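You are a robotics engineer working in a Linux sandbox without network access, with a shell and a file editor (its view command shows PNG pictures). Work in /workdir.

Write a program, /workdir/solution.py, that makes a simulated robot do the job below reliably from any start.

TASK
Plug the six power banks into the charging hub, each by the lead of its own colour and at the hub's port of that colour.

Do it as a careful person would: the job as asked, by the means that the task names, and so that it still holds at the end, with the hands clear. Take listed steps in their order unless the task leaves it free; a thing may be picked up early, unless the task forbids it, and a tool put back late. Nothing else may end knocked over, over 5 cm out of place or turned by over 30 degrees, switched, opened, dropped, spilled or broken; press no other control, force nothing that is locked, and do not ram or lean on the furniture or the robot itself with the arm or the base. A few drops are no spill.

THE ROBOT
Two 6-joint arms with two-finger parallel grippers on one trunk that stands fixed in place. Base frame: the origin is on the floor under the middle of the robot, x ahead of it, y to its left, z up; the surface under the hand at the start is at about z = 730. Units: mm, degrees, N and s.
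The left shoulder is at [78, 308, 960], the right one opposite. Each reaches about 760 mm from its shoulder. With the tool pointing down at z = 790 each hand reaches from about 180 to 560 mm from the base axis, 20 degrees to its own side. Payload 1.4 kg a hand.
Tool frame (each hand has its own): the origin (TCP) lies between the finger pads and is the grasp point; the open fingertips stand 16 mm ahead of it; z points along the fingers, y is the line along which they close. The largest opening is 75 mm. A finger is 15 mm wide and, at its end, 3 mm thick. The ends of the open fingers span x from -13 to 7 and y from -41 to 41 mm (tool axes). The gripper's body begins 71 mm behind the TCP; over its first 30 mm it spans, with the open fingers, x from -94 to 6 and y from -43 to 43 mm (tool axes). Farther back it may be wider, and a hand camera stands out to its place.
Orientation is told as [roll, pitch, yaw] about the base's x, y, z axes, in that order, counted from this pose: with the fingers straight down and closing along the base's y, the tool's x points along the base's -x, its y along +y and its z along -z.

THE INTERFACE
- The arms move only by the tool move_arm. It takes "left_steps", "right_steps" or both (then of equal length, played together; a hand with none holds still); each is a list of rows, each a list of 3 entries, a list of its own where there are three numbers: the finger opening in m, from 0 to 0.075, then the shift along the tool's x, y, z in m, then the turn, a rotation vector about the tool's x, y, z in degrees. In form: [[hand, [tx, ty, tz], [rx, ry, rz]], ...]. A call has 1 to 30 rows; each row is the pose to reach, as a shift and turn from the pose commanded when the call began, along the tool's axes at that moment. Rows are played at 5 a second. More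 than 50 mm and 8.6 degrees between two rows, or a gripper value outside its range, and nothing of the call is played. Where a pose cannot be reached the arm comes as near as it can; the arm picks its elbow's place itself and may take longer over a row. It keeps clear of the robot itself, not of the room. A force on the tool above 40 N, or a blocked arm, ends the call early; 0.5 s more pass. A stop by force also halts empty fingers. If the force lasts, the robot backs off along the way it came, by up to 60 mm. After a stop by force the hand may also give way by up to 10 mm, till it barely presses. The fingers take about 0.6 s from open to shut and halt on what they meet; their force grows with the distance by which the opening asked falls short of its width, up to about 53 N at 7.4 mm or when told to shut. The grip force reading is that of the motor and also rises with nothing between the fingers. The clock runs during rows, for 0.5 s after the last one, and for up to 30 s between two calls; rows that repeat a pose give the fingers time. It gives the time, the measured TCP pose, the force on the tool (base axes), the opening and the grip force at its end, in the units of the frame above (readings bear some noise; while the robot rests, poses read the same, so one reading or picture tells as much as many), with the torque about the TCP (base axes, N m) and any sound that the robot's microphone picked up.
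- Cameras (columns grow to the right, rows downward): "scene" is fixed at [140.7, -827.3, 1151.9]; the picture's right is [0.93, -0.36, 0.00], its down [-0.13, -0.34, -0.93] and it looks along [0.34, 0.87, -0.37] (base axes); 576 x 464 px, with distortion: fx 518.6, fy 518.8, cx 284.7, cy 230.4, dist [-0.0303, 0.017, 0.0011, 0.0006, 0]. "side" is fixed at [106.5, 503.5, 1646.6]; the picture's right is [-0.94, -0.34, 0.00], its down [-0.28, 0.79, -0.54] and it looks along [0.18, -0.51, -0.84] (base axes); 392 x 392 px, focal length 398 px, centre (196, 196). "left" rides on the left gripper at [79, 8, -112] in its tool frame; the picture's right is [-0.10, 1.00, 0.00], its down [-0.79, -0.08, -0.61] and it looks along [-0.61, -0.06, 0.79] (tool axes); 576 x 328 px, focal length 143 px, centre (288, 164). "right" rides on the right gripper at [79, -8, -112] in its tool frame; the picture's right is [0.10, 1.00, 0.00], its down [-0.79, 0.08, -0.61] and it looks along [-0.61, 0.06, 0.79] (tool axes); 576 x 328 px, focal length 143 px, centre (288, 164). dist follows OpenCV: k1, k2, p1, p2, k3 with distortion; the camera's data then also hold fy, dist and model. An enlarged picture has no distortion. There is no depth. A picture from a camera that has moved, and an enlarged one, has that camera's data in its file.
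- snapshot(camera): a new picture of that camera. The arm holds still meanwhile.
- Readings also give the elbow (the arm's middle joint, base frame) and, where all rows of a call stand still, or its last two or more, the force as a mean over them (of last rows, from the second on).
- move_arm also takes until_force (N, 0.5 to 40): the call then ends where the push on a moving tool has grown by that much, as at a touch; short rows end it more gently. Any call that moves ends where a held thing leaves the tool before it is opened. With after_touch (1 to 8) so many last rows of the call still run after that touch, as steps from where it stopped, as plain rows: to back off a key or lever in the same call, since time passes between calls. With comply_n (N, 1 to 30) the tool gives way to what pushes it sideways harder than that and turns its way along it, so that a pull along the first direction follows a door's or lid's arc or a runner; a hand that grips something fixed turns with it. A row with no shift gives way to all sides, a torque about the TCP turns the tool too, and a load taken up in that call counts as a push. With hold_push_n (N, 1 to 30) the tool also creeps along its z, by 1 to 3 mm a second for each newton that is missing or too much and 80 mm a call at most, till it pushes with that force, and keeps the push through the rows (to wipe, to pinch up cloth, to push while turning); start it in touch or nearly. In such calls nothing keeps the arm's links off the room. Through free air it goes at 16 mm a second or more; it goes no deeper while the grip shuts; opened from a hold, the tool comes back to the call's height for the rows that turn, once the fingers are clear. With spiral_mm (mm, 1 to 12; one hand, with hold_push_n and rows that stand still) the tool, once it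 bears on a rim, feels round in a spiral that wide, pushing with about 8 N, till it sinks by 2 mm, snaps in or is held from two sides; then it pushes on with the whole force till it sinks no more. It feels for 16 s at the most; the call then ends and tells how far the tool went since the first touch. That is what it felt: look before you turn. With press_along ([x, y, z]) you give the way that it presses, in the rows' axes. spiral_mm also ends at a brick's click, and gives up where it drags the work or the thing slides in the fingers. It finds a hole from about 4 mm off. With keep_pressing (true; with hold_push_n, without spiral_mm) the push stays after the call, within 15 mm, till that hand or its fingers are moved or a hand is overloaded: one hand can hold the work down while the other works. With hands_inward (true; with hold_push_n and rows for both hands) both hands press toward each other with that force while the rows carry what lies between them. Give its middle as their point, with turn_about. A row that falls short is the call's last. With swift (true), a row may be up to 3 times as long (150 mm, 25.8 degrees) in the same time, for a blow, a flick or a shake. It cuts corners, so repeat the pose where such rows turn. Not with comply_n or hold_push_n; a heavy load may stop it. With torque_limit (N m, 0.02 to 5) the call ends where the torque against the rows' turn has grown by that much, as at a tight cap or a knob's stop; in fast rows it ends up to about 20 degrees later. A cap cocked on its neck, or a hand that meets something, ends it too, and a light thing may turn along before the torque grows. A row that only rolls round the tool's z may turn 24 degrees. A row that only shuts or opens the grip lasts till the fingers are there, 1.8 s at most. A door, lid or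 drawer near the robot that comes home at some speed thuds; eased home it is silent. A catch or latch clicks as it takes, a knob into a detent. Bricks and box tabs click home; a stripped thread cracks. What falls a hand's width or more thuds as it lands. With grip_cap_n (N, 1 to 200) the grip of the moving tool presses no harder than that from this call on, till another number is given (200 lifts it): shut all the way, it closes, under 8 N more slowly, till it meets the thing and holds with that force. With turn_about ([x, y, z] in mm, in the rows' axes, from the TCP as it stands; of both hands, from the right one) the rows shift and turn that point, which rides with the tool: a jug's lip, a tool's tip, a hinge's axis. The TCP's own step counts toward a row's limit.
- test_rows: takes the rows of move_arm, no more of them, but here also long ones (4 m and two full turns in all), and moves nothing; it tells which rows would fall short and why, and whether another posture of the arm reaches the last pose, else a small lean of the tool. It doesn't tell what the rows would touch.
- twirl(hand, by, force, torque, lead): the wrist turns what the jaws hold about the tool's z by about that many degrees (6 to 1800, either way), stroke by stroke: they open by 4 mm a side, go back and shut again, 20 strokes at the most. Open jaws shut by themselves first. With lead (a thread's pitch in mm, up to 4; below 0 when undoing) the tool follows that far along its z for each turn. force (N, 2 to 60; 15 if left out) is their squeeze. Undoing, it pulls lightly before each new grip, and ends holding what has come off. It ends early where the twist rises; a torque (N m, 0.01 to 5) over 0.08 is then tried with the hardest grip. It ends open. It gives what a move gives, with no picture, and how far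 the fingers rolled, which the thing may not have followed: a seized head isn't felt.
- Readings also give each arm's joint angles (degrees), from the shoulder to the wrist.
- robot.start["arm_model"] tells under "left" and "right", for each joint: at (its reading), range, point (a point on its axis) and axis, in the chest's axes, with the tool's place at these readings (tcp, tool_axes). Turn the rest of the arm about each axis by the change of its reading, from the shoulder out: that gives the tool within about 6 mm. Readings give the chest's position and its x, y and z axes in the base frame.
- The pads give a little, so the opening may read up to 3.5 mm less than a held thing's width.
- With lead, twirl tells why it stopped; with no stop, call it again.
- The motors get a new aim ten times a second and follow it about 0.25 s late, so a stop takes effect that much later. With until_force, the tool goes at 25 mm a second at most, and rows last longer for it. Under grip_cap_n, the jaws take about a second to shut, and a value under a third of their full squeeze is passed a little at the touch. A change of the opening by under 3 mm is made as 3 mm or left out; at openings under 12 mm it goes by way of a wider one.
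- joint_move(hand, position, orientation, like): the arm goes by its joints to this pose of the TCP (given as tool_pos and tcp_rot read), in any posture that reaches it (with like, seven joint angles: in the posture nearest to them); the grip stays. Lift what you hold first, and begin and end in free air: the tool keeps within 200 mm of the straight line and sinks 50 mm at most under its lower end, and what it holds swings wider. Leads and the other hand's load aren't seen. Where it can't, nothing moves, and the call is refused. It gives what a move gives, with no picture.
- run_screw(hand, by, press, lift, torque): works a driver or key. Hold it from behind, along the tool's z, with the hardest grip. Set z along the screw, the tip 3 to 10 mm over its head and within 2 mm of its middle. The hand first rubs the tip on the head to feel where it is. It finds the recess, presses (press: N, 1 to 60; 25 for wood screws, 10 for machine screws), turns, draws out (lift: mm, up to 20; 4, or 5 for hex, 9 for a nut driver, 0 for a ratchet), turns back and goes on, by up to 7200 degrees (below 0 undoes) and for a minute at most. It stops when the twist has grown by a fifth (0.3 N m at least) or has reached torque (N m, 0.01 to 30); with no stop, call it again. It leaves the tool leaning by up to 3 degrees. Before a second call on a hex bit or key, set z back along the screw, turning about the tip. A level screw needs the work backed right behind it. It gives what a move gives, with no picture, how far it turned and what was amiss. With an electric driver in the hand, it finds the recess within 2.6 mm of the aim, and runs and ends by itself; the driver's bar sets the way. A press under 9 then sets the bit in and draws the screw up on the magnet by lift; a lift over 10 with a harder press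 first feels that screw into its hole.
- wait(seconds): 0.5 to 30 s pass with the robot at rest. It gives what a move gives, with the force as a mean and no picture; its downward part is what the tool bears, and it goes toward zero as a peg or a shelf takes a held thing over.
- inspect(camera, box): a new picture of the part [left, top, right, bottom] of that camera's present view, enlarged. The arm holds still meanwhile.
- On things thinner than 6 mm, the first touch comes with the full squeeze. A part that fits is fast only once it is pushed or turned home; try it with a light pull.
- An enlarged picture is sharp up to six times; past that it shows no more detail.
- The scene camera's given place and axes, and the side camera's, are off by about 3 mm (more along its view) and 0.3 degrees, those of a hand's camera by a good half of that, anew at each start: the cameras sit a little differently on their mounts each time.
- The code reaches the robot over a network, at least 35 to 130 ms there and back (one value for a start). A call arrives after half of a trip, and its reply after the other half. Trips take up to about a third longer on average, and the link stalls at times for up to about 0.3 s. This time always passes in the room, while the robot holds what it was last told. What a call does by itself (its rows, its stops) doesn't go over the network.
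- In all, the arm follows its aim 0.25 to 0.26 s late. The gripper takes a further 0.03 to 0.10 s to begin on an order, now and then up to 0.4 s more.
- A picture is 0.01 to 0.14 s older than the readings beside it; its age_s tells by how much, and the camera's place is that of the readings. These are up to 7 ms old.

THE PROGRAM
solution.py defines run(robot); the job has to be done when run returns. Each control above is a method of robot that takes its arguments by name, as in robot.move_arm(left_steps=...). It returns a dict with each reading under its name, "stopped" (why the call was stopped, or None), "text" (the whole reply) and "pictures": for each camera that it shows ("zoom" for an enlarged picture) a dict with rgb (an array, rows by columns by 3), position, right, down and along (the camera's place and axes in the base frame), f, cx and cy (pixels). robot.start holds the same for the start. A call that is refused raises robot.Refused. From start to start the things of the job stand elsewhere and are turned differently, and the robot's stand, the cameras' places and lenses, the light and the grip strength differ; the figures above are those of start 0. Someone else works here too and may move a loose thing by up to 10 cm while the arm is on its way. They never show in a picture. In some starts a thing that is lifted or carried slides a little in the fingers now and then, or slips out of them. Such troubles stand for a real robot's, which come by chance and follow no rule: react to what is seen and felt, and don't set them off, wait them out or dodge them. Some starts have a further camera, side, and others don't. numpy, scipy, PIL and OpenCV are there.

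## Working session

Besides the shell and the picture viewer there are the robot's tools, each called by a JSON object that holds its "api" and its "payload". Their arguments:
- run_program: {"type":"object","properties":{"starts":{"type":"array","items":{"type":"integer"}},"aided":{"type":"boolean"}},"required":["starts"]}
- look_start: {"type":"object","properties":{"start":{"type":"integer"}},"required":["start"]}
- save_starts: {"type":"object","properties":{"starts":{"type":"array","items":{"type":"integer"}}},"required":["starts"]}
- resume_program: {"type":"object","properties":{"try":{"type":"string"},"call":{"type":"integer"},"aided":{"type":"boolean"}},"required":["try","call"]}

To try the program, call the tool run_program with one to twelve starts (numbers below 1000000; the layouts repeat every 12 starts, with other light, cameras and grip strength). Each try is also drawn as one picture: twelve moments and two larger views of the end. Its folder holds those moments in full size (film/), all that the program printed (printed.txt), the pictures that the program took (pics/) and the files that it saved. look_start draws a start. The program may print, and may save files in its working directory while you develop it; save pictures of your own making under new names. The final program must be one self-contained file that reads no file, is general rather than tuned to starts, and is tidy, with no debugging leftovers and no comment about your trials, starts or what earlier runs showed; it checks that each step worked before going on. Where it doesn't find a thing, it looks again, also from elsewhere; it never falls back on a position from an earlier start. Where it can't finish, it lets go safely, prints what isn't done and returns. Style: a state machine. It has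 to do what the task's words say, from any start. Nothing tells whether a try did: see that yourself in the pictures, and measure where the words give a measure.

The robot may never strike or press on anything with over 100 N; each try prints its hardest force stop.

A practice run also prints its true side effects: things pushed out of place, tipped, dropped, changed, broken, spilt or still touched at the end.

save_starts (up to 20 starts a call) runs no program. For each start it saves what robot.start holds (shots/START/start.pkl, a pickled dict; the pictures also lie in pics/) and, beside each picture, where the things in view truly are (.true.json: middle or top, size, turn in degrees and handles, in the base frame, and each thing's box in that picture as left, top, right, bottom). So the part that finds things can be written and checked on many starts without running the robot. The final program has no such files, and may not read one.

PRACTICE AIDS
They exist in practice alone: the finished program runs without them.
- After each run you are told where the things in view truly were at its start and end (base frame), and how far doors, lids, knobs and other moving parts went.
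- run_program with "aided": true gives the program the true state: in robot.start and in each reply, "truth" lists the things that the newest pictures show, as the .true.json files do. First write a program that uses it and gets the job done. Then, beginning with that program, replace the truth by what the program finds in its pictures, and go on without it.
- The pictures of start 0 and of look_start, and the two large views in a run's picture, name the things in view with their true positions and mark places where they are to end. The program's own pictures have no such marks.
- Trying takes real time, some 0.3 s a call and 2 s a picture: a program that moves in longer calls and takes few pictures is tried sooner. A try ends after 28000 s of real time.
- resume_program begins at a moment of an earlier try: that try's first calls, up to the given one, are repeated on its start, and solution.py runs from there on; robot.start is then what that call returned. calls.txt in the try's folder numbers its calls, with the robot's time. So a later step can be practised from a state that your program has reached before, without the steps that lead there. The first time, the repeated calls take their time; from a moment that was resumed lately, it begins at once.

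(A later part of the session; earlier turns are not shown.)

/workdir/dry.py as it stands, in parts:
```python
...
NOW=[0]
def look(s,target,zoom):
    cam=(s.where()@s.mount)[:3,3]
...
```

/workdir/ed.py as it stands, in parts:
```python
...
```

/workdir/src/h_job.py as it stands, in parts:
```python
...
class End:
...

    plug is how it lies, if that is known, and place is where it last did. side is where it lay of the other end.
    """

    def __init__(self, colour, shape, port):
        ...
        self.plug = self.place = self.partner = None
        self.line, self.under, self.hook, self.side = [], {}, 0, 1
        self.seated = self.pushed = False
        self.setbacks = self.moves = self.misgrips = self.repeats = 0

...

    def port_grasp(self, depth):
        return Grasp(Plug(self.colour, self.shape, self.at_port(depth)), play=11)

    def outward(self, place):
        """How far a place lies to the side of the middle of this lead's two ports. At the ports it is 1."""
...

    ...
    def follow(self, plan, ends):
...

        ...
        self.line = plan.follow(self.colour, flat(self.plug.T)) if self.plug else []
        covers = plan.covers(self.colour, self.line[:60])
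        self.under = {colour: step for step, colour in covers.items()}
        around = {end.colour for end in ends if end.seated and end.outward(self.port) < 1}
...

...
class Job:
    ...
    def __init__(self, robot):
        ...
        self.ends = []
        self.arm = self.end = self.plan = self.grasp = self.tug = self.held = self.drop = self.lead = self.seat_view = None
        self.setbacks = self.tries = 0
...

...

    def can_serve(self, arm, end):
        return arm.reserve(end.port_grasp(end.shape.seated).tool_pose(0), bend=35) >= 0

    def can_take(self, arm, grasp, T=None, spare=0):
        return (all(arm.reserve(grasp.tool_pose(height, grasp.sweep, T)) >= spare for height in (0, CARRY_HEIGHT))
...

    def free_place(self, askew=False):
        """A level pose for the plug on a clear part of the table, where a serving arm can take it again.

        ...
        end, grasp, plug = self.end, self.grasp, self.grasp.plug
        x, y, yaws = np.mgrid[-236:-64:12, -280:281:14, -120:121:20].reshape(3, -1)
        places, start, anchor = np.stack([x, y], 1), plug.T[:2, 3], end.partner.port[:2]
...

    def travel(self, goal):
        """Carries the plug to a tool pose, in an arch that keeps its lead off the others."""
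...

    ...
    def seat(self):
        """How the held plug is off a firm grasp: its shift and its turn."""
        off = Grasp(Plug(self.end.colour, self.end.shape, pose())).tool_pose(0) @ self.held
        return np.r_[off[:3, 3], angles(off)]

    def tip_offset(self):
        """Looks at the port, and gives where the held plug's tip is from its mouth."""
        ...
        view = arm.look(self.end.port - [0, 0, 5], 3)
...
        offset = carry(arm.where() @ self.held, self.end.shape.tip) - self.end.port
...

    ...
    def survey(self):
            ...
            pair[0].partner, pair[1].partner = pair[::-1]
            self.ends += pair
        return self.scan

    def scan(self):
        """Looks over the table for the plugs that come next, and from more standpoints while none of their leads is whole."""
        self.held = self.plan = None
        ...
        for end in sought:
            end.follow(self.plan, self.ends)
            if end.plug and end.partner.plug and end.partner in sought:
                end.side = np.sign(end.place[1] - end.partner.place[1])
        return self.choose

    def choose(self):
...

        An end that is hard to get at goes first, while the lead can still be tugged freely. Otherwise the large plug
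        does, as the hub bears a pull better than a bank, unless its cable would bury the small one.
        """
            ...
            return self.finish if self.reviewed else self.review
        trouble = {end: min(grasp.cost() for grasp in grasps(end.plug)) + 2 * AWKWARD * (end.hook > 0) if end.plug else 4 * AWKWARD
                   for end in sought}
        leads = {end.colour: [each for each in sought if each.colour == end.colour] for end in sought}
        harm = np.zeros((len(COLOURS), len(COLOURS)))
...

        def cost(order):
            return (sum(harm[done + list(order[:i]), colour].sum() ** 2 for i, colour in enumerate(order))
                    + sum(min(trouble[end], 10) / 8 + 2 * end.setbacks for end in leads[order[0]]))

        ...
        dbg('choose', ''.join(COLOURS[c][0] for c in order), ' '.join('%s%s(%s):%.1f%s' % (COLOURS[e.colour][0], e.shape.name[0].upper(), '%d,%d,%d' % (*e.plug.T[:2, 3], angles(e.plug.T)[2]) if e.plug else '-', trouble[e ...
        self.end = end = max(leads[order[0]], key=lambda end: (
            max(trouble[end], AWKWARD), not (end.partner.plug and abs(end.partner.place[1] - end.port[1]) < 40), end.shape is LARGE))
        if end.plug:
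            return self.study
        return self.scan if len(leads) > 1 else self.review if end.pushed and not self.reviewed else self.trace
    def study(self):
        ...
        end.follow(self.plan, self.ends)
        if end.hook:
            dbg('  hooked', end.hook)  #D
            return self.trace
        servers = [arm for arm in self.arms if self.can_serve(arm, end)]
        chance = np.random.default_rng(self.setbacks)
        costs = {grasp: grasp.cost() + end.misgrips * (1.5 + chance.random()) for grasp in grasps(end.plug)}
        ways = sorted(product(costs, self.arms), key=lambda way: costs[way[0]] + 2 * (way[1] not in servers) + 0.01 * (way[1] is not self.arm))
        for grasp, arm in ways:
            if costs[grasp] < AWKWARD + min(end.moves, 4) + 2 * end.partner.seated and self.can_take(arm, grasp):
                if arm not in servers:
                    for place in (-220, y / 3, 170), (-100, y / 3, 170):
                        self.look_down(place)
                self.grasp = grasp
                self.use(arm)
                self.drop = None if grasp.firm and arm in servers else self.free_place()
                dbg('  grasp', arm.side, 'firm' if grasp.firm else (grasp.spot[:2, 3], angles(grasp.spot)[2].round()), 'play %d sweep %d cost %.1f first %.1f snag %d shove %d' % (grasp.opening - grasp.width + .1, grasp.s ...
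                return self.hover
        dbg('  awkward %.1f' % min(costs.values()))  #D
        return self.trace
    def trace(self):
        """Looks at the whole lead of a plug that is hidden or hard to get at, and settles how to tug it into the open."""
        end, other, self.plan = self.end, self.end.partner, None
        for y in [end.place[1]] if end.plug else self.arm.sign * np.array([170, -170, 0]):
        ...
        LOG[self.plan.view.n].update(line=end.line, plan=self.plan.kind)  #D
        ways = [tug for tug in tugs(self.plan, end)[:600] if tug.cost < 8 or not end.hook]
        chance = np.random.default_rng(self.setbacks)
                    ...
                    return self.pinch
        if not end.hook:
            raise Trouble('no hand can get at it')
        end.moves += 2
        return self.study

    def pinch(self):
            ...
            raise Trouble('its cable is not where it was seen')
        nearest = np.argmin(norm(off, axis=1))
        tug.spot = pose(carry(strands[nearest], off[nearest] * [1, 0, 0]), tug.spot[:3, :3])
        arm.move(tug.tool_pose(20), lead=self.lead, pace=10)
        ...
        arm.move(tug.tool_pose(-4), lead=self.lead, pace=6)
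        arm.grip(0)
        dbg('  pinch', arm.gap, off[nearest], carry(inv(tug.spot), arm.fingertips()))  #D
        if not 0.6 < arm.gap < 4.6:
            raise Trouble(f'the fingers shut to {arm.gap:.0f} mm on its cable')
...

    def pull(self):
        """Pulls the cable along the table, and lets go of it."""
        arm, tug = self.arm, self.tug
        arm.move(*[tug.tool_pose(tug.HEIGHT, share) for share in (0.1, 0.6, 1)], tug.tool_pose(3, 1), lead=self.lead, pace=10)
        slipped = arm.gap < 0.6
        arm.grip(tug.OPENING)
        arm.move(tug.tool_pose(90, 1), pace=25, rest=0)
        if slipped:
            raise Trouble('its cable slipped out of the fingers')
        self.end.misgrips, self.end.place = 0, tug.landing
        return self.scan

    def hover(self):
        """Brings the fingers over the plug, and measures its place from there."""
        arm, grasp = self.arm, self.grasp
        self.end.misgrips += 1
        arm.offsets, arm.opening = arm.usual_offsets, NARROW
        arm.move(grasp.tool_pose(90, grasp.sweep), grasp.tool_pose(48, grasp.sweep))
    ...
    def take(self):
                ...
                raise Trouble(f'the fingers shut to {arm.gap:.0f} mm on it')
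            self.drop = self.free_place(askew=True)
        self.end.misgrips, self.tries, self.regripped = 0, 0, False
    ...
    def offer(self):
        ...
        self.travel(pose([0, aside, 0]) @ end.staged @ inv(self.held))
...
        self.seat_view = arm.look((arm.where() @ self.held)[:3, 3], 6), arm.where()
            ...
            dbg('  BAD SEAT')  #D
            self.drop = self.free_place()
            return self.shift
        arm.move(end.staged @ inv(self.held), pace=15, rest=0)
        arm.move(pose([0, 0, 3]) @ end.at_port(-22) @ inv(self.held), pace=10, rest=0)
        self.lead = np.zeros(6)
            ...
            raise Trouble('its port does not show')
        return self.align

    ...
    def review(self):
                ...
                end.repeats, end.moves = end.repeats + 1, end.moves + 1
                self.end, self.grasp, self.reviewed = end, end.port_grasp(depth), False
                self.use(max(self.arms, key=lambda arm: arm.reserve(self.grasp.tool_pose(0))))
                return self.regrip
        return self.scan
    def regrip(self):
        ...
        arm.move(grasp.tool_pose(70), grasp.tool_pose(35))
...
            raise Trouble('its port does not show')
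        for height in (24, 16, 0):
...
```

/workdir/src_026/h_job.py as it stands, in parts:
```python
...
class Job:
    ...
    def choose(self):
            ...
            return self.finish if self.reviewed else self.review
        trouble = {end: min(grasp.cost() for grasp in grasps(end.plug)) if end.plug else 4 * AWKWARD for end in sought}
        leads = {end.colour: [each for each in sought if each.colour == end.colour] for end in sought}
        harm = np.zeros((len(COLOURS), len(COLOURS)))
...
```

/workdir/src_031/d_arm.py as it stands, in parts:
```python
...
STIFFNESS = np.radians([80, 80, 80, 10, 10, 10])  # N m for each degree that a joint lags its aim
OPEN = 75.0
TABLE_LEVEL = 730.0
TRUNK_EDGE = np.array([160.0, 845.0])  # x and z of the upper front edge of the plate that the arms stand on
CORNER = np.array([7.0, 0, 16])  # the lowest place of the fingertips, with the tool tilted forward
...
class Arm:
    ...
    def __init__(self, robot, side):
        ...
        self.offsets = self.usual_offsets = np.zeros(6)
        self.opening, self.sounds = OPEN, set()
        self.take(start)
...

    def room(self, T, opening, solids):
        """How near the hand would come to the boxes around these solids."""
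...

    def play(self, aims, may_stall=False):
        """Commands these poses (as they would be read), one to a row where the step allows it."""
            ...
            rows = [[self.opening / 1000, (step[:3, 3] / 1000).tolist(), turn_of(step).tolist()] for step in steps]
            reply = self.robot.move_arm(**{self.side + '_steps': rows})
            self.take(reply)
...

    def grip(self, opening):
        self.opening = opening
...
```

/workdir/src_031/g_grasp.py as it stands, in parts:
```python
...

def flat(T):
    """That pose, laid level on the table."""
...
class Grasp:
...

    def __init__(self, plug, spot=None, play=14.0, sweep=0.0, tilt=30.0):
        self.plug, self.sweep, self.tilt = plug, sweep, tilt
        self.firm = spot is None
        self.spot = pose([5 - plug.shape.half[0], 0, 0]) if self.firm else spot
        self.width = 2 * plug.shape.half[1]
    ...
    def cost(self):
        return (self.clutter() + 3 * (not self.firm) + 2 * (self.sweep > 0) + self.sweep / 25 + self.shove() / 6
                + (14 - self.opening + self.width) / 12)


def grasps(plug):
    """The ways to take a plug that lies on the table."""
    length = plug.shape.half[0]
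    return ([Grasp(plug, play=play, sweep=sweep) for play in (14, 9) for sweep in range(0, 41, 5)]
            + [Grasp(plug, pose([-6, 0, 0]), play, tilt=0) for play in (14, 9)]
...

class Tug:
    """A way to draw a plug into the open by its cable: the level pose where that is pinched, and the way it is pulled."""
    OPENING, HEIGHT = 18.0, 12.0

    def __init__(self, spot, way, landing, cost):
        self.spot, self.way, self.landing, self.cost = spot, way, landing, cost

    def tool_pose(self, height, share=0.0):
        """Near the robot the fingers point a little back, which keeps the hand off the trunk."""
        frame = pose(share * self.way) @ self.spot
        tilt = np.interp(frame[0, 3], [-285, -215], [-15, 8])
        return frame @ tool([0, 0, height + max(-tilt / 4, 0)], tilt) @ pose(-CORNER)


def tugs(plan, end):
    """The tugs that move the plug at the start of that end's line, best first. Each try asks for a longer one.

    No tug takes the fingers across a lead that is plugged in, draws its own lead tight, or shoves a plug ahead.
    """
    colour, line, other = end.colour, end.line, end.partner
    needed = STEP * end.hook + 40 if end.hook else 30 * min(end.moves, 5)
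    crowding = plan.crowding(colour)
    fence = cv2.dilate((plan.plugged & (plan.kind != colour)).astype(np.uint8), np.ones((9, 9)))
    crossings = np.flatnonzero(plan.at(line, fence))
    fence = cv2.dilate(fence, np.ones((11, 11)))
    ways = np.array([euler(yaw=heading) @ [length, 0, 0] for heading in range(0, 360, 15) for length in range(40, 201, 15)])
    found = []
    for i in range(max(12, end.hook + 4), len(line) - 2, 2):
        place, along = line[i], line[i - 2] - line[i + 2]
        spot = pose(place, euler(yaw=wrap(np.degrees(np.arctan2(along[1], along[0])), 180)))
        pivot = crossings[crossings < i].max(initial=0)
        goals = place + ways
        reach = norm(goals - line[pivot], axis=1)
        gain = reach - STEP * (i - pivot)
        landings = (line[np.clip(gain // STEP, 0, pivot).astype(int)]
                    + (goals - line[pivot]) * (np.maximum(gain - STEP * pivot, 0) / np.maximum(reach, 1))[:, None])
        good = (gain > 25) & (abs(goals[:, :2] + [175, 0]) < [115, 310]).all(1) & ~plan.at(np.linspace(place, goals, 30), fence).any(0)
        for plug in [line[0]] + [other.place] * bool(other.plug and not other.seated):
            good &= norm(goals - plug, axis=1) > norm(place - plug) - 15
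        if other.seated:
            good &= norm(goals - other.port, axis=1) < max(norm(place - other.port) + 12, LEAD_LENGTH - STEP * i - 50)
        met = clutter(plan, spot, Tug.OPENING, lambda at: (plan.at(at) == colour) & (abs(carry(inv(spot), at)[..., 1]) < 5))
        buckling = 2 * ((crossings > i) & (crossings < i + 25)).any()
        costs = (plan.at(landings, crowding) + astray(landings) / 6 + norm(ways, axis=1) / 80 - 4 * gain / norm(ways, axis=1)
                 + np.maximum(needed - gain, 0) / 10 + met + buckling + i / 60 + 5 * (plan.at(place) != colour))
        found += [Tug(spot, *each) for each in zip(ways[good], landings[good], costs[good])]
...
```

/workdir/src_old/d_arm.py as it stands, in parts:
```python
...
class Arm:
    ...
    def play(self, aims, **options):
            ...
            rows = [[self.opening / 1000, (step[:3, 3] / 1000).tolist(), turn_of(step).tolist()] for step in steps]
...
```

```bash
cd /workdir && python - <<'E'
from ed import *
# ---- arm
sub(D,"self.opening, self.sounds = OPEN, set()","self.opening, self.squeeze, self.sounds = OPEN, FULL_SQUEEZE, set()")
sub(D,"OPEN = 75.0\n","OPEN = 75.0\nFULL_SQUEEZE = 200\n")
sub(D,"    def play(self, aims, may_stall=False):","    def play(self, aims, may_stall=False, **options):")
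sub(D,"{self.side + '_steps': rows})","{self.side + '_steps': rows}, **options)")
sub(D,"self.opening, self.squeeze, self.sounds = OPEN, FULL_SQUEEZE, set()","self.opening, self.sounds = OPEN, set()")
between(D,"    def grip(self, opening):","    def look(",'''    def grip(self, opening, squeeze=FULL_SQUEEZE):
        self.opening = opening
        self.play([self.aim] * (3 if squeeze == FULL_SQUEEZE else 8), grip_cap_n=squeeze)

''')
sub(D,"    def room(self, T,",'''    def leaning(self, T):
        """That pose, with the fingers turned away from the shoulder as far as the wrist needs at that height."""
        away = (T[:3, 3] - carry(inv(self.station), self.chain.points[0])) * [1, 1, 0]
        lean = np.interp(T[2, 3], [90, 280, 400], [0, 25, 42]) * np.cross(away, [0, 0, 1]) / norm(away)
        return pose(T[:3, 3], turn(lean) @ T[:3, :3])

    def room(self, T,''')
# ---- grasps
sub(G,"self.spot = pose([5 - plug.shape.half[0], 0, 0]) if self.firm else spot","self.spot = pose([tilt / 4 - 2.5 - plug.shape.half[0], 0, 0]) if self.firm else spot")
sub(G,"sweep=0.0, tilt=30.0):","sweep=0.0, tilt=TILTS[0]):")
sub(G,"def flat(T):","TILTS = (30.0, 41.0)  # of the fingers on a plug; the second one is for a port at the limit of the arm's reach\n\n\ndef flat(T):")
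sub(G,"def grasps(plug):","def grasps(plug, tilt=TILTS[0]):")
sub(G,"Grasp(plug, play=play, sweep=sweep)","Grasp(plug, play=play, sweep=sweep, tilt=tilt)")
sub(G,"                + (14 - self.opening + self.width) / 12)","                + (14 - self.opening + self.width) / 12 + (self.tilt > TILTS[0]))")
between(G,"class Tug:","def tugs(plan, end):",'''class Tug:
    """A way to draw a plug into the open by its cable: the level pose where that is pinched, and the way it is pulled."""
    OPENING, SQUEEZE = 18.0, 4

    def __init__(self, spot, way, landing, cost):
        self.spot, self.way, self.landing, self.cost = spot, way, landing, cost

    def tool_pose(self, height, frame=None):
        """Near the robot the fingers point a little back, which keeps the hand off the trunk."""
        frame = self.spot if frame is None else frame
        lean = np.interp(frame[0, 3], [-285, -215], [15, 0])
        tilt, roll = 8 - (lean + 8 * lean / 15) * frame[0, 0], np.clip(lean * frame[1, 0], -10, 10)
        return frame @ tool([0, 0, height + max(-tilt / 4, 0)], tilt, roll=roll) @ pose(-CORNER)

    def path(self, arm):
        """The tool poses from the pinch to the place where the cable is let go of, and the one above that."""
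        steps = (12, 0.1), (12, 0.6), (12, 1), (3, 1), (80, 1)
        return [self.tool_pose(height, pose(share * self.way) @ self.spot) for height, share in steps]


class Hoist(Tug):
    """A way to lift a loose lead near its bend till it hangs free of the others, and to lay it on top of them.

    bend and berth are the level poses of its bend, with x toward the plugs, before and after. It hangs down by hang.
    """

    def __init__(self, spot, bend, hang, cost, berth=None):
        super().__init__(spot, None, None if berth is None else carry(berth, [LEG, 0, 0]), cost)
        self.bend, self.hang, self.berth = bend, hang, berth

    def path(self, arm):
        goal, ahead = self.berth @ inv(self.bend) @ self.spot, self.berth[:3, 0]
        run = min(self.hang + 15, (-45 - goal[0, 3]) / ahead[0])
        steps = [(height, self.spot) for height in (12, 90, 180, self.hang + 45)]
        steps += [(self.hang + 45, pose(run * ahead) @ goal)]
        steps += [(3 + (self.hang + 15) * share ** 0.85, pose(run * share ** 1.2 * ahead) @ goal) for share in (1, 0.7, 0.35, 0.1, 0)]
        return [arm.leaning(self.tool_pose(height, frame)) for height, frame in steps + [(80, goal)]]


def pinches(plan, colour, line, steps):
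    """For these steps along a cable: the level pose for the fingers, and how hard the cable is to pinch there."""
    for i in steps:
        along = line[i - 2] - line[i + 2]
        spot = pose(line[i], euler(yaw=wrap(np.degrees(np.arctan2(along[1], along[0])), 180)))
        met = clutter(plan, spot, Tug.OPENING, lambda at: (plan.at(at) == colour) & (abs(carry(inv(spot), at)[..., 1]) < 5))
        yield i, spot, met + 5 * (plan.at(line[i]) != colour)


def hoists(plan, colour, line):
    """The ways to lift the lead that has this course, best first. It is still open where they lay it."""
    if len(line) < 45:
        return []
    apex = 10 + (norm(line[20:] - line[:-20], axis=1) + abs(np.arange(10, len(line) - 10) - 59) / 4).argmin()
    arms = min(apex, len(line) - 1 - apex, 30)
    ahead = line[apex - arms] + line[apex + arms] - 2 * line[apex]
    bend = pose(line[apex], euler(yaw=np.degrees(np.arctan2(ahead[1], ahead[0]))))
    steps = range(max(apex - 30, 2), min(apex + 31, len(line) - 2), 2)
    return sorted((Hoist(spot @ turned, bend, LEG + 25 + STEP * abs(i - apex), met + abs(i - apex) / 6)
                   for i, spot, met in pinches(plan, colour, line, steps)
                   for turned in [pose()] + [ABOUT] * int(spot[0, 0] < 0.5)), key=lambda hoist: hoist.cost)


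''')
between(G,"    for i in range(max(12, end.hook + 4)","        pivot =",'''    for i, spot, met in pinches(plan, colour, line, range(max(12, end.hook + 4), len(line) - 2, 2)):
        place = line[i]
''')
between(G,"        met = clutter(plan, spot, Tug.OPENING, lambda at: (plan.at(at) == colour) & (abs(carry(inv(spot), at)[..., 1]) < 5))\n        buckling","        buckling","")
sub(G," + i / 60 + 5 * (plan.at(place) != colour))"," + i / 60)")

# ---- End
sub(H,"        self.line, self.under, self.hook, self.side = [], {}, 0, 1\n","        self.line, self.under, self.tilts, self.hook, self.side = [], {}, {}, 0, 1\n")
sub(H,"""side is where it lay of the other end.
""","""side is where it lay of the other end.
    tilts holds the arms that reach its port, each with the tilt of the fingers that it needs.
""")
between(H,"    def port_grasp(","    def outward(",'''    def port_grasp(self, depth, tilt):
        return Grasp(Plug(self.colour, self.shape, self.at_port(depth)), play=11, tilt=tilt)

    def swung(self, T):
        """How the plug will lie once the other end is in its port: still at T, but pointing away from the new bend."""
        apart = T[:2, 3] - self.partner.port[:2] + [30, 0]
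        sideways = np.degrees(np.arccos(min(norm(apart) / 400, 1))) * np.sign(apart[1])
        yaw = wrap(np.degrees(np.arctan2(apart[1], apart[0])) - sideways)
        return pose(T[:3, 3], euler(yaw=np.clip(yaw, -80, 80))) if abs(apart[1]) > 70 else pose([45, 0, 0]) @ T

    def covered(self):
        """Whether this is a loose lead with another one on it."""
        return not self.partner.seated and bool(self.under or self.partner.under) and self.moves + self.partner.moves < 3

''')
sub(H,"self.under = {colour: step for step, colour in covers.items()}","self.under = {colour: step for step, colour in covers.items()}")
sub(H,"plan.covers(self.colour, self.line[:60])","plan.covers(self.colour, self.line[:64])")
# ---- Job helpers
between(H,"    def can_serve(","    def can_take(","")
sub(H,"    def free_place(",'''    def can_serve(self, end, T, spare=0):
        """Whether an arm that reaches that end's port could take its plug at the pose T."""
        plug = Plug(end.colour, end.shape, T)
        return any(self.can_take(arm, Grasp(plug, tilt=tilt), spare=spare) for arm, tilt in end.tilts.items())

    def shifts(self, first, poses):
        """How many of a lead's plugs, lying at these poses, would have to be shifted if that end went first."""
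        return 2 - self.can_serve(first, poses[first]) - self.can_serve(first.partner, first.partner.swung(poses[first.partner]))

    def berths(self):
        """Level poses for the bend of the loose lead that leave its plugs in the open and easy to serve, best first."""
        end = self.end
        crowding = self.plan.crowding(end.colour)
        costs = {}
        for x, y, yaw in product(range(-350, -229, 20), range(-280, 281, 20), range(-60, 61, 15)):
            places = carry(pose([x, y, 0], euler(yaw=yaw)), [(LEG + u, v, 0) for u in (-20, 5) for v in (-22, 22)])
            costs[x, y, yaw] = (self.plan.at(places, crowding).sum() / 2 + astray(places).max() / 6 + abs(yaw) / 45
                                + abs(y - end.line[len(end.line) // 2, 1]) / 150)
        found = []
        for x, y, yaw in sorted(costs, key=costs.get)[:120]:
            berth = pose([x, y, 0], euler(yaw=yaw))
            poses = {each: berth @ pose([LEG, 22 * each.side, each.shape.half[2]]) for each in (end, end.partner)}
            found.append((costs[x, y, yaw] + 1.5 * min(self.shifts(first, poses) for first in poses), berth))
        return sorted(found, key=lambda each: each[0])

    def can_follow(self, arm, tug):
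        return all(arm.reserve(T) >= 0 and arm.room(T, tug.OPENING, self.solids()) > 3 for T in tug.path(arm)[::-1] + [tug.tool_pose(70)])

    def free_place(''')
between(H,"        x, y, yaws = np.mgrid[-236","    def travel(",'''        x, y = np.mgrid[-236:-64:12, -280:281:14].reshape(2, -1)
        places, start, anchor, bend = np.stack([x, y], 1), plug.T[:2, 3], end.partner.port[:2], end.line[:55][-1, :2]
        easy = np.degrees(np.arctan2(y - bend[1], x - bend[0]))
        if end.partner.seated:
            side = end.side if askew else np.sign(start[1] - anchor[1])
            swing = np.clip(wrap(easy - np.degrees(np.arctan2(*(start - bend)[::-1]))), -20, 10 + 10)
            easy = np.clip((y - anchor[1]) / 3, -60, 60) if askew else angles(plug.T)[2] + swing
            strain = np.clip(4 - (y - anchor[1]) * side / 12, 0, 8) + np.maximum(norm(places - anchor, axis=1) - 330, 0) / 20
        else:
            strain = np.maximum(norm(start - bend) - 15 - norm(places - bend, axis=1), 0) / 15
        from_front = grasp.spot[0, 0] < 0
        crowding, ahead = self.plan.crowding(end.colour), np.stack([np.cos(np.radians(easy)), np.sin(np.radians(easy))], 1)
        costs = (self.plan.at(places, crowding) + self.plan.at(places + 20 * ahead, crowding) / 2 + strain
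                 + norm(places - start, axis=1) / 120 + end.moves / 2 * np.random.default_rng(end.moves).random(len(x)))
        for i in sorted(np.flatnonzero(self.arm.spans(places)), key=costs.item):
            settled = pose([*places[i], plug.shape.half[2]], euler(yaw=easy[i]))
            if from_front or self.can_serve(end, settled, spare=4):
                for yaw in sorted(range(-120, 121, 20), key=abs) if from_front else easy[i] + np.array([0, -20, 20, -40, 40]):
                    if self.can_take(self.arm, grasp, place := pose(settled[:3, 3], euler(yaw=yaw))):
                        return place
        return None

    def any_place(self, askew=False):
        """A free place for the plug, or else the one that it came from."""
        place, plug = self.free_place(askew), self.grasp.plug
        return pose(plug.shape.half * UP) @ flat(plug.T) if place is None else place

'''.replace('10 + 10','20'))
sub(H,"self.drop = self.free_place(askew=True)","self.drop = self.any_place(askew=True)")
sub(H,"            self.drop = self.free_place()\n","            self.drop = self.any_place()\n",n=0)
sub(H,"off = Grasp(Plug(self.end.colour, self.end.shape, pose())).tool_pose(0) @ self.held","off = Grasp(Plug(self.end.colour, self.end.shape, pose()), tilt=self.grasp.tilt).tool_pose(0) @ self.held")
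sub(H,"ok = arm.register(view, self.station.parts(), (2, 1, 0.6), least=35)","ok = arm.register(view, self.marks, (2, 1, 0.6), least=35)")
sub(H,"self.arm = self.end = self.plan = self.grasp = self.tug = self.held = self.drop = self.lead = self.seat_view = None",
 "self.arm = self.end = self.plan = self.grasp = self.tug = self.drop = None\n        self.held = self.lead = self.seat_view = self.marks = None")
sub(H,"    def tip_offset(self):",'''    def sight_port(self):
        """Looks at the port while nothing hides it, and settles the marks by which it is found once the plug does."""
        arm, end, station = self.arm, self.end, self.station
        others = set(station.bank_ports) - {end.colour}
        view = arm.look(end.port - [0, 0, 5], 3)
        self.marks = station.parts(without=others)
        shown = arm.register(view, self.marks, (3, 1.5, 0.7), least=14 if end.shape is SMALL else 45)
        for colour in others if end.shape is SMALL else ():
            if abs(station.bank_ports[colour] - end.port[1]) < 100:
                self.marks += station.bank_as_seen(view, colour)
        dbg('  sighted', shown, '#%d' % view.n)  #D
        return shown

    def tip_offset(self):''')
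sub(H,"""            self.ends += pair
""","""            self.ends += pair
        for end, arm, tilt in product(self.ends, self.arms, TILTS[::-1]):
            if arm.reserve(end.port_grasp(end.shape.seated, tilt).tool_pose(0), bend=38) >= 0:
                end.tilts[arm] = tilt
""")
# ---- choose
between(H,"        trouble = {end: min(grasp.cost()","        leads = {",'''        trouble = {end: min(grasp.cost() for grasp in grasps(end.plug)) if end.plug else 4 * AWKWARD for end in sought}
''')
sub(H,"+ sum(min(trouble[end], 10) / 8 + 2 * end.setbacks for end in leads[order[0]]))","+ sum(min(trouble[end], 4) / 20 + 2 * end.setbacks for end in leads[order[0]]))")
between(H,"        self.end = end = max(leads[order[0]]","        if end.plug:\n            return self.study",'''        poses = {end: end.plug.T for end in leads[order[0]] if end.plug}
        self.end = end = max(leads[order[0]], key=lambda end: (
            max(trouble[end], AWKWARD), len(poses) == 2 and -self.shifts(end, poses),
            not (end.partner.plug and abs(end.partner.place[1] - end.port[1]) < 40), end.shape is LARGE))
        if end.plug and end.covered():
            return self.trace
''')
sub(H,'''Otherwise the large plug
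        does, as the hub bears a pull better than a bank, unless its cable would bury the small one.''','''Otherwise the large plug
        does, as the hub bears a pull better than a bank, unless that would strand or bury the small one.''')
# ---- study
between(H,"        servers = [arm for arm in self.arms if self.can_serve(arm, end)]","                dbg('  grasp'",'''        chance = np.random.default_rng(self.setbacks)
        costs = {(grasp, arm): grasp.cost() + end.misgrips * (1.5 + chance.random())
                 for arm in self.arms for grasp in grasps(end.plug, end.tilts.get(arm, TILTS[0]))}
        for grasp, arm in sorted(costs, key=lambda way: costs[way] + 2 * (way[1] not in end.tilts) + 0.01 * (way[1] is not self.arm)):
            if costs[grasp, arm] < AWKWARD + min(end.moves, 4) + 2 * end.partner.seated and self.can_take(arm, grasp):
                if arm not in end.tilts:
                    for place in (-220, y / 3, 170), (-100, y / 3, 170):
                        self.look_down(place)
                self.grasp, direct = grasp, grasp.firm and arm in end.tilts
                self.use(arm)
                self.drop = None if direct else self.free_place()
                if self.drop is None and not direct:
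                    break
''')
sub(H,"'play %d sweep %d cost","'tilt %d' % grasp.tilt, 'play %d sweep %d cost")
sub(H,"        if end.hook:\n            dbg('  hooked'","        if end.hook or end.covered():\n            dbg('  hooked'")
# ---- trace
sub(H,"end, other, self.plan = self.end, self.end.partner, None","end, other = self.end, self.end.partner")
between(H,"        ways = [tug for tug in tugs(self.plan, end)","        if not end.hook:\n            raise Trouble('no hand",'''        for tug in self.ways_to_free():
            for arm in sorted(self.arms, key=lambda arm: arm is not self.nearer_arm(tug.spot[1, 3])):
                if self.can_follow(arm, tug):
                    self.tug = tug
                    self.use(arm)
                    dbg('  tug' if tug.way is not None else '  hoist', arm.side, end.line[0, :2], tug.spot[:2, 3], tug.way[:2] if tug.way is not None else tug.berth[:2, 3], 'cost %.1f hook %d' % (tug.cost, end.hook), tug.landing[:2], '' if tug.way is not None else 'hang %d yaw %d>%d spot %d' % (tug.hang, angles(tug.bend)[2], angles(tug.berth)[2], angles(tug.spot)[2]), '#%d' % self.plan.view.n)  #D
                    return self.pinch
''')
sub(H,"""        if not end.hook:
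            raise Trouble('no hand can get at it')
        end.moves += 2
""","""        if not (end.hook or covered):
            raise Trouble('no hand can get at it')
        end.moves += 2
""")
sub(H,"        end.follow(self.plan, self.ends)\n        end.moves += 1\n","        end.follow(self.plan, self.ends)\n        covered = end.covered()\n        end.moves += 1\n")
sub(H,"    def can_follow(",'''    def ways_to_free(self):
        """The ways to get the plug into the open, best first. A loose lead is hoisted if it can be, else tugged."""
        end, chance = self.end, np.random.default_rng(self.setbacks)

        def rank(way):
            return way.cost + min(end.setbacks, 3) * chance.random()

        if not end.partner.seated and end.moves < 6:
            lifts = [hoist for hoist in hoists(self.plan, end.colour, end.line)
                     if hoist.cost < 7 and any(arm.reserve(hoist.tool_pose(height)) >= 0 for arm in self.arms for height in [70])]
            yield from sorted((Hoist(hoist.spot, hoist.bend, hoist.hang, hoist.cost + cost, berth)
                               for cost, berth in self.berths() for hoist in lifts[:6]), key=rank)
        yield from sorted((tug for tug in tugs(self.plan, end)[:600] if tug.cost < 8 or not end.hook), key=rank)

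    def can_follow('''.replace(" for height in [70])",")").replace("hoist.tool_pose(height)","hoist.tool_pose(70)"))
# ---- pinch, pull
sub(H,"        nearest = np.argmin(norm(off, axis=1))\n","        nearest = np.argmin([norm(each) + 15 * abs(strand[:3, 1] @ tug.spot[:3, 0]) for each, strand in zip(off, strands)])\n")
sub(H,"        arm.grip(0)\n        dbg('  pinch'","        arm.grip(0, tug.SQUEEZE)\n        dbg('  pinch'")
sub(H,"if not 0.6 < arm.gap < 4.6:","if not 0.4 < arm.gap < 5:")
between(H,"    def pull(self):","    def hover(self):",'''    def pull(self):
        """Pulls the cable along its way, and lets go of it. The light grip slips before a caught lead is torn out."""
        arm, tug = self.arm, self.tug
        *path, above = tug.path(arm)
        arm.move(*path, lead=self.lead, pace=12)
        slipped = arm.gap < 0.4
        dbg('  pulled', arm.gap)  #D
        arm.grip(tug.OPENING)
        arm.move(above, pace=25, rest=0)
        if slipped:
            raise Trouble('its cable slipped out of the fingers')
        self.end.misgrips, self.end.place = 0, tug.landing
        if isinstance(tug, Hoist):
            self.end.partner.place = tug.landing
        return self.scan

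''')
# ---- offer
sub(H,"registered = arm.register(arm.look(end.port + [0, aside / 2, 0], 2.2), self.station.parts())",
 "moved = {other.colour for other in self.ends if other.pushed and other.shape is SMALL} - {end.colour}\n        registered = arm.register(arm.look(end.port + [0, aside / 2, 0], 2.2), self.station.parts(without=moved))")
between(H,"        arm.move(pose([0, 0, 3]) @ end.at_port(-22)","        return self.align",'''        arm.move(pose([0, 0, 3]) @ end.at_port(-22) @ inv(self.held), pace=10)
        if not (self.sight_port() or registered):
            raise Trouble('its port does not show')
        self.lead = np.zeros(6)
        self.touch((-16, -12, -10, -8, -6, -6), ())
        self.lead = self.joints_at(-6) - arm.q
        arm.register(arm.look(end.port, 2.6), self.marks, (3, 1.5, 0.7), least=45)
''')
sub(H,"""                self.end, self.grasp, self.reviewed = end, end.port_grasp(depth), False
                self.use(max(self.arms, key=lambda arm: arm.reserve(self.grasp.tool_pose(0))))
""","""                self.end, self.grasp, self.reviewed = end, end.port_grasp(depth, TILTS[0]), False
                self.use(max(self.arms, key=lambda arm: arm.reserve(self.grasp.tool_pose(0))))
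""")
sub(H,"""        if not arm.register(arm.look(self.end.port, 2.4), self.station.parts(), least=40):
""","""        self.marks = self.station.parts()
        if not arm.register(arm.look(self.end.port, 2.4), self.marks, least=40):
""")
E
cat dry.py; grep -n "free_place" src/h_job.py
```

```text
# dry run of the state machine on logged pictures, to catch exceptions
import dev,collections,traceback
from dev import *
L=logof('023_start3'); seen=collections.Counter()
dev.LOG=L; dev.dbg=lambda *a:None; dev.mark=lambda *a:''
class Stop(Exception): pass
def cp(job,state):
    seen[state.__name__]+=1
    if sum(seen.values())>N[0]: raise Stop
dev.checkpoint=cp
def play(s,aims,may_stall=False):
    s.aim=s.read=aims[-1]; s.q=s.chain.solve(s.read,s.q)[0]; s.sounds.add('snap')
    s.gap=s.opening or (2 if J.tug and J.end and NOW[0] else J.grasp.width-1 if J.grasp else 0)
NOW=[0]
def look(s,target,zoom):
    cam=(s.where()@s.mount)[:3,3]
    i=min(POOL,key=lambda i:norm(L[i]['T'][:3,3]-cam)+30*abs(L[i]['f']/143-zoom)); v=view_of(L[i]); v.n=i; return v
Arm.play=play; Arm.look=look; Arm.register=lambda *a,**k:True
_p=Job.pinch
def pinch(s):
    NOW[0]=1
    try: return _p(s)
    finally: NOW[0]=0
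Job.pinch=pinch
import builtins; dev.print=lambda *a:seen.update(['T:'+a[0].split(':')[-1][:28]])
for POOL,seated,n in ((range(8,22),'',25),(range(144,151),'brpy',40),(range(192,198),'brpyo',25)):
    r=Fake(3); r.Refused=KeyError; J=Job(r); N=[sum(seen.values())+n]
    for a in J.arms: a.station=L[20]['station']
    J.arm=J.arms[1]
    for port,c,b in zip(HUB_PORTS,(3,4,0,5,2,1),(220,-175,265,-265,175,-220)):
        p=End(c,LARGE,port),End(c,SMALL,b); p[0].partner,p[1].partner=p[::-1]; J.ends+=p
        for e in p: e.seated=COLOURS[c][0] in seated
    J.reviewed=len(seated)<5
    try: J.run(J.scan)
    except Stop: pass
    except Exception: traceback.print_exc()
print(dict(seen))
208:    def free_place(self, askew=False):
239:        place, plug = self.free_place(askew), self.grasp.plug
474:                self.drop = None if direct else self.free_place()
```

```bash
cd /workdir && python - <<'E'
from ed import *
sub('dry.py',"def play(s,aims,may_stall=False):","def play(s,aims,may_stall=False,**k):")
sub('dry.py',"    J.reviewed=","""    J.station.hub_colours=[3,4,0,5,2,1]; J.station.bank_ports=dict(zip((0,3,2,4,1,5),BANK_PORTS))
    for e,a,t in product(J.ends,J.arms,TILTS[::-1]):
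        if a.reserve(e.port_grasp(8,t).tool_pose(0),bend=38)>=0: e.tilts[a]=t
    J.reviewed=""")
sub('dry.py',"dev.dbg=lambda *a:None","dev.dbg=(lambda *a:print(*a)) if len(sys.argv)>1 else (lambda *a:None)")
E
time python dry.py v 2>&1 | cut -c1-220 | grep -v "lying\|err\|gap" | tail -50
```

```text
  pinch 2 [-1.2  -0.02  0.  ] [-0. -0. -4.]
  pulled 0
TROUBLE its cable slipped out of the fingers
choose go gL(-22,-206,-1):1.5p40 gS(-15,-243,-52):-0.0p38 oL(-117,247,20):0.0 oS(-133,285,22):-0.0
  hoist left [ -22.22 -206.  ] [-177.17  -96.91] [-310.  -60.] cost 2.1 hook 16 [-153.02   96.98] hang 263 yaw -47>45 spot -88 #144
  pinch 2 [-1.2  -0.02  0.  ] [-0. -0. -4.]
  pulled 0
TROUBLE its cable slipped out of the fingers
choose go gL(-22,-206,-1):1.5p40 gS(-15,-243,-52):-0.0p38 oL(-117,247,20):0.0 oS(-133,285,22):-0.0
  hoist left [ -22.22 -206.  ] [-177.17  -96.91] [-290.  -80.] cost 2.3 hook 16 [-179.    112.26] hang 263 yaw -47>59 spot -88 #144
  pinch 2 [-1.2  -0.02  0.  ] [-0. -0. -4.]
  pulled 0
TROUBLE its cable slipped out of the fingers
choose go gL(-22,-206,-1):1.5p40 gS(-15,-243,-52):-0.0p38 oL(-117,247,20):0.0 oS(-133,285,22):-0.0
  study [ -18.93 -203.99    4.47] [-0.56 -0.05  0.07] 1.07 
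  awkward 0.6
  hoist left [ -18.93 -203.99] [-174.84  -86.75] [-290.  -80.] cost 2.0 hook 0 [-179.    112.26] hang 247 yaw -43>59 spot -116 #144
  pinch 2 [3.6  1.25 0.  ] [-0. -0. -4.]
  pulled 0
TROUBLE its cable slipped out of the fingers
choose go gL(-22,-206,-1):1.5p40 gS(-15,-243,-52):-0.0p38 oL(-117,247,20):0.0 oS(-133,285,22):-0.0
  study [ -18.93 -203.99    4.47] [-0.56 -0.05  0.07] 1.07 
  awkward 0.6
  hoist left [ -18.93 -203.99] [-174.84  -86.75] [-290.  -80.] cost 2.0 hook 0 [-179.    112.26] hang 247 yaw -43>59 spot -116 #144
  pinch 2 [3.6  1.25 0.  ] [-0. -0. -4.]
  pulled 0
TROUBLE its cable slipped out of the fingers
choose og gL(-22,-206,-1):1.5p40 gS(-15,-243,-52):-0.0p38 oL(-117,247,20):0.0 oS(-133,285,22):-0.0
  study [-117.97  247.28    4.44] [-0.29  0.05 20.77] 1.50 
  grasp left firm tilt 41 play 14 sweep 0 cost 1.0 first 0.0 snag 0 shove 0 
choose g gL(-151,-201,-37):3.7 gS(-117,-200,-34):5.2
  study [-117.53 -200.8     3.99] [ -0.21  -0.05 -34.91] 1.09 
  awkward 5.2
  hoist right [ -20.89 -248.33] [-176.9  -115.69] [-310.  -60.] cost 3.6 hook 0 [-153.02 -216.98] hang 279 yaw -19>-45 spot -14 #192
TROUBLE its cable is not where it was seen
choose g gL(-151,-201,-37):3.7 gS(-117,-200,-34):5.2
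  study [-117.53 -200.8     3.99] [ -0.21  -0.05 -34.91] 1.09 
  grasp right firm tilt 30 play 9 sweep 0 cost 5.2 first 5.2 snag 14 shove 0 drop [-140. -196.] -58
TROUBLE it is not where it was seen
choose g gL(-151,-201,-37):3.7 gS(-117,-200,-34):5.2
  study [-117.53 -200.8     3.99] [ -0.21  -0.05 -34.91] 1.09 
  awkward 7.4
  hoist right [ -20.89 -248.33] [-176.9  -115.69] [-310.  -60.] cost 3.6 hook 0 [-153.02 -216.98] hang 279 yaw -19>-45 spot -14 #192
TROUBLE its cable is not where it was seen
choose g gL(-151,-201,-37):3.7 gS(-117,-200,-34):5.2
  study [-117.53 -200.8     3.99] [ -0.21  -0.05 -34.91] 1.09 
  awkward 6.8
  hoist right [ -20.89 -248.33] [-176.9  -115.69] [-270.  -20.] cost 4.1 hook 0 [-159.   -212.26] hang 279 yaw -19>-59 spot -14 #192
TROUBLE its cable is not where it was seen
{'scan': 14, 'choose': 14, 'study': 11, 'T: it is not where it was seen': 2, 'recover': 10, 'hover': 4, 'descend': 2, 'take': 2, 'lift': 2, 'offer': 2, 'shift': 2, 'trace': 8, 'pinch': 8, 'pull': 5, 'T: its cable slipped
real	0m45.657s
user	0m43.767s
sys	0m2.136s
```

```bash
cd /workdir && cat > x4.py <<'E'
def EXPERIMENT(job,state):
    job.survey(); job.scan()
    def pull():
        arm,tug=job.arm,job.tug
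        *path,above=tug.path(arm)
        shots=[]
        for part in (path[:4],path[4:6],path[6:8],path[8:]):
            arm.move(*part,lead=job.lead,pace=12); dbg('   gap',arm.gap)
            p=job.robot.inspect(camera='scene',box=[100,0,576,383])['pictures']['zoom']['rgb']; shots.append(p)
        cv2.imwrite('hoist%d.jpg'%len(done),np.concatenate(shots,1)[...,::-1])
        arm.grip(tug.OPENING); arm.move(above,pace=25,rest=0)
    done=[]
    for k in range(3):
        dbg('under',[(e.name,e.under) for e in job.ends if e.under])
        c=[e for e in job.ends if e.plug and e.covered() and e.colour not in done]
        if not c: break
        job.end=c[0]; done.append(job.end.colour); NOW[1]='trace'
        try:
            s=job.trace()
            if s==job.pinch and job.pinch() and job.tug.way is None: pull()
        except Trouble as t: dbg('TROUBLE',t); job.recover()
        job.end=None; NOW[1]='scan'; n=len(LOG); job.scan(); dbg('scan',n,len(LOG)-1)
E
python mk.py max=300 x4.py
```

```text
(no output)
```

{"api": "run_program", "payload": {"starts": [1,3,7,8]}}

```text
start 1: the program ran to its end; ended at 137 s after 96 calls; force stops 0; side effects: none; picture: runs/032_start1/film.png
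truly, at the start (base frame, mm): orange lead middle [297.0, 267.0, 733.0]; orange large plug middle [415.0, 303.0, 734.0], turned -70.0 degrees; orange small plug middle [397.0, 340.0, 734.0], turned -62.0 degrees; red lead middle [343.0, 228.0, 733.0]; red large plug middle [471.0, 245.0, 734.0], turned -92.0 degrees; red small plug middle [458.0, 201.0, 734.0], turned -86.0 degrees; blue lead middle [347.0, 136.0, 732.0]; blue large plug middle [455.0, 75.0, 734.0], turned -109.0 degrees; blue small plug middle [469.0, 117.0, 734.0], turned -109.0 degrees; yellow lead middle [372.0, 26.0, 732.0]; yellow large plug middle [495.0, 11.0, 734.0], turned -107.0 degrees; yellow small plug middle [482.0, -31.0, 734.0], turned -107.0 degrees; purple lead middle [321.0, -157.0, 732.0]; purple large plug middle [444.0, -140.0, 734.0], turned -72.0 degrees; purple small plug middle [430.0, -98.0, 734.0], turned -72.0 degrees; green lead middle [270.0, -236.0, 732.0]
truly, at the end (base frame, mm): orange lead middle [291.0, 262.0, 733.0]; orange large plug middle [401.0, 292.0, 734.0], turned -55.0 degrees; orange small plug middle [397.0, 340.0, 734.0], turned -62.0 degrees; red lead middle [320.0, 274.0, 735.0]; red large plug middle [442.0, 312.0, 734.0], turned -87.0 degrees; red small plug middle [442.0, 238.0, 734.0], turned -91.0 degrees; blue lead middle [347.0, 136.0, 732.0]; blue large plug middle [455.0, 75.0, 734.0], turned -109.0 degrees; blue small plug middle [469.0, 117.0, 734.0], turned -109.0 degrees; yellow lead middle [372.0, 26.0, 732.0]; yellow large plug middle [495.0, 11.0, 734.0], turned -107.0 degrees; yellow small plug middle [482.0, -31.0, 734.0], turned -107.0 degrees; purple lead middle [321.0, -157.0, 732.0]; purple large plug middle [444.0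, -140.0, 734.0], turned -72.0 degrees; purple small plug middle [430.0, -98.0, 734.0], turned -72.0 degrees; green lead middle [270.0, -236.0, 732.0]

start 3: the program ran to its end; ended at 226 s after 142 calls; force stops 0; side effects: none; picture: runs/032_start3/film.png
truly, at the start (base frame, mm): orange lead middle [291.0, 216.0, 732.0]; orange large plug middle [412.0, 243.0, 734.0], turned -67.0 degrees; orange small plug middle [394.0, 284.0, 734.0], turned -67.0 degrees; red lead middle [358.0, 222.0, 734.0]; red large plug middle [483.0, 196.0, 734.0], turned -129.0 degrees; red small plug middle [455.0, 162.0, 734.0], turned -129.0 degrees; blue lead middle [380.0, 39.0, 732.0]; blue large plug middle [504.0, 32.0, 734.0], turned -83.0 degrees; blue small plug middle [498.0, 76.0, 734.0], turned -83.0 degrees; yellow lead middle [373.0, -64.0, 732.0]; yellow large plug middle [486.0, -12.0, 734.0], turned -75.0 degrees; yellow small plug middle [497.0, -54.0, 734.0], turned -75.0 degrees; purple lead middle [313.0, -164.0, 734.0]; purple large plug middle [440.0, -161.0, 735.0], turned -77.0 degrees; purple small plug middle [422.0, -107.0, 734.0], turned -81.0 degrees; green lead middle [353.0, -189.0, 733.0]
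truly, at the end (base frame, mm): orange lead middle [291.0, 216.0, 732.0]; orange large plug middle [412.0, 243.0, 734.0], turned -67.0 degrees; orange small plug middle [394.0, 284.0, 734.0], turned -67.0 degrees; red lead middle [358.0, 222.0, 734.0]; red large plug middle [483.0, 196.0, 734.0], turned -129.0 degrees; red small plug middle [455.0, 162.0, 734.0], turned -129.0 degrees; blue lead middle [380.0, 39.0, 732.0]; blue large plug middle [504.0, 32.0, 734.0], turned -83.0 degrees; blue small plug middle [498.0, 76.0, 734.0], turned -83.0 degrees; yellow lead middle [292.0, -40.0, 733.0]; yellow large plug middle [425.0, -37.0, 739.0], turned -91.0 degrees; yellow small plug middle [400.0, -62.0, 736.0], turned -97.0 degrees; purple lead middle [314.0, -131.0, 734.0]; purple large plug middle [446.0, -94.0, 737.0], turned -72.0 degrees; purple small plug middle [411.0, -99.0, 734.0], turned -76.0 degrees; green lead middle [430.0, -115.0, 736.0]

start 7: the program ran to its end; ended at 168 s after 107 calls; force stops 0; side effects: none; picture: runs/032_start7/film.png
truly, at the start (base frame, mm): orange lead middle [286.0, 275.0, 732.0]; orange large plug middle [408.0, 255.0, 734.0], turned -89.0 degrees; orange small plug middle [407.0, 299.0, 734.0], turned -89.0 degrees; red lead middle [263.0, 188.0, 734.0]; red large plug middle [387.0, 220.0, 734.0], turned -87.0 degrees; red small plug middle [382.0, 174.0, 735.0], turned -86.0 degrees; blue lead middle [318.0, 160.0, 733.0]; blue large plug middle [419.0, 86.0, 734.0], turned -116.0 degrees; blue small plug middle [437.0, 126.0, 734.0], turned -116.0 degrees; yellow lead middle [365.0, 31.0, 732.0]; yellow large plug middle [486.0, 3.0, 734.0], turned -113.0 degrees; yellow small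 plug middle [468.0, -37.0, 734.0], turned -113.0 degrees; purple lead middle [340.0, -87.0, 732.0]; purple large plug middle [454.0, -135.0, 734.0], turned -102.0 degrees; purple small plug middle [464.0, -92.0, 734.0], turned -103.0 degrees; green lead middle [257.0, -192.0, 732.0]
truly, at the end (base frame, mm): orange lead middle [286.0, 275.0, 732.0]; orange large plug middle [408.0, 255.0, 734.0], turned -89.0 degrees; orange small plug middle [407.0, 299.0, 734.0], turned -89.0 degrees; red lead middle [348.0, 151.0, 736.0]; red large plug middle [469.0, 212.0, 734.0], turned 117.0 degrees; red small plug middle [439.0, 186.0, 737.0], turned 105.0 degrees; blue lead middle [285.0, 169.0, 732.0]; blue large plug middle [383.0, 128.0, 734.0], turned -93.0 degrees; blue small plug middle [418.0, 143.0, 734.0], turned -107.0 degrees; yellow lead middle [365.0, 31.0, 732.0]; yellow large plug middle [486.0, 3.0, 734.0], turned -113.0 degrees; yellow small plug middle [468.0, -37.0, 734.0], turned -113.0 degrees; purple lead middle [340.0, -87.0, 732.0]; purple large plug middle [454.0, -135.0, 734.0], turned -102.0 degrees; purple small plug middle [464.0, -92.0, 734.0], turned -103.0 degrees; green lead middle [257.0, -192.0, 732.0]

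start 8: the program ran to its end; ended at 226 s after 144 calls; force stops 0; side effects: none; picture: runs/032_start8/film.png
truly, at the start (base frame, mm): orange lead middle [267.0, 190.0, 732.0]; orange large plug middle [384.0, 232.0, 734.0], turned -60.0 degrees; orange small plug middle [361.0, 270.0, 734.0], turned -60.0 degrees; red lead middle [359.0, 219.0, 734.0]; red large plug middle [481.0, 232.0, 734.0], turned -95.0 degrees; red small plug middle [477.0, 188.0, 734.0], turned -95.0 degrees; blue lead middle [324.0, 7.0, 732.0]; blue large plug middle [441.0, 48.0, 734.0], turned -61.0 degrees; blue small plug middle [419.0, 86.0, 734.0], turned -61.0 degrees; yellow lead middle [303.0, -101.0, 732.0]; yellow large plug middle [416.0, -48.0, 734.0], turned -75.0 degrees; yellow small plug middle [427.0, -91.0, 734.0], turned -75.0 degrees; purple lead middle [378.0, -66.0, 733.0]; purple large plug middle [498.0, -88.0, 734.0], turned -88.0 degrees; purple small plug middle [496.0, -44.0, 734.0], turned -88.0 degrees; green lead middle [351.0, -176.0, 732.0]
truly, at the end (base frame, mm): orange lead middle [267.0, 190.0, 732.0]; orange large plug middle [384.0, 232.0, 734.0], turned -60.0 degrees; orange small plug middle [361.0, 270.0, 734.0], turned -60.0 degrees; red lead middle [359.0, 219.0, 734.0]; red large plug middle [481.0, 232.0, 734.0], turned -95.0 degrees; red small plug middle [477.0, 188.0, 734.0], turned -95.0 degrees; blue lead middle [306.0, -26.0, 736.0]; blue large plug middle [428.0, -42.0, 737.0], turned -89.0 degrees; blue small plug middle [427.0, -10.0, 734.0], turned -93.0 degrees; yellow lead middle [292.0, -100.0, 732.0]; yellow large plug middle [392.0, -43.0, 734.0], turned -81.0 degrees; yellow small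 plug middle [426.0, -91.0, 734.0], turned -75.0 degrees; purple lead middle [283.0, -174.0, 734.0]; purple large plug middle [397.0, -256.0, 734.0], turned -121.0 degrees; purple small plug middle [377.0, -198.0, 734.0], turned -131.0 degrees; green lead middle [277.0, 2.0, 732.0]
```

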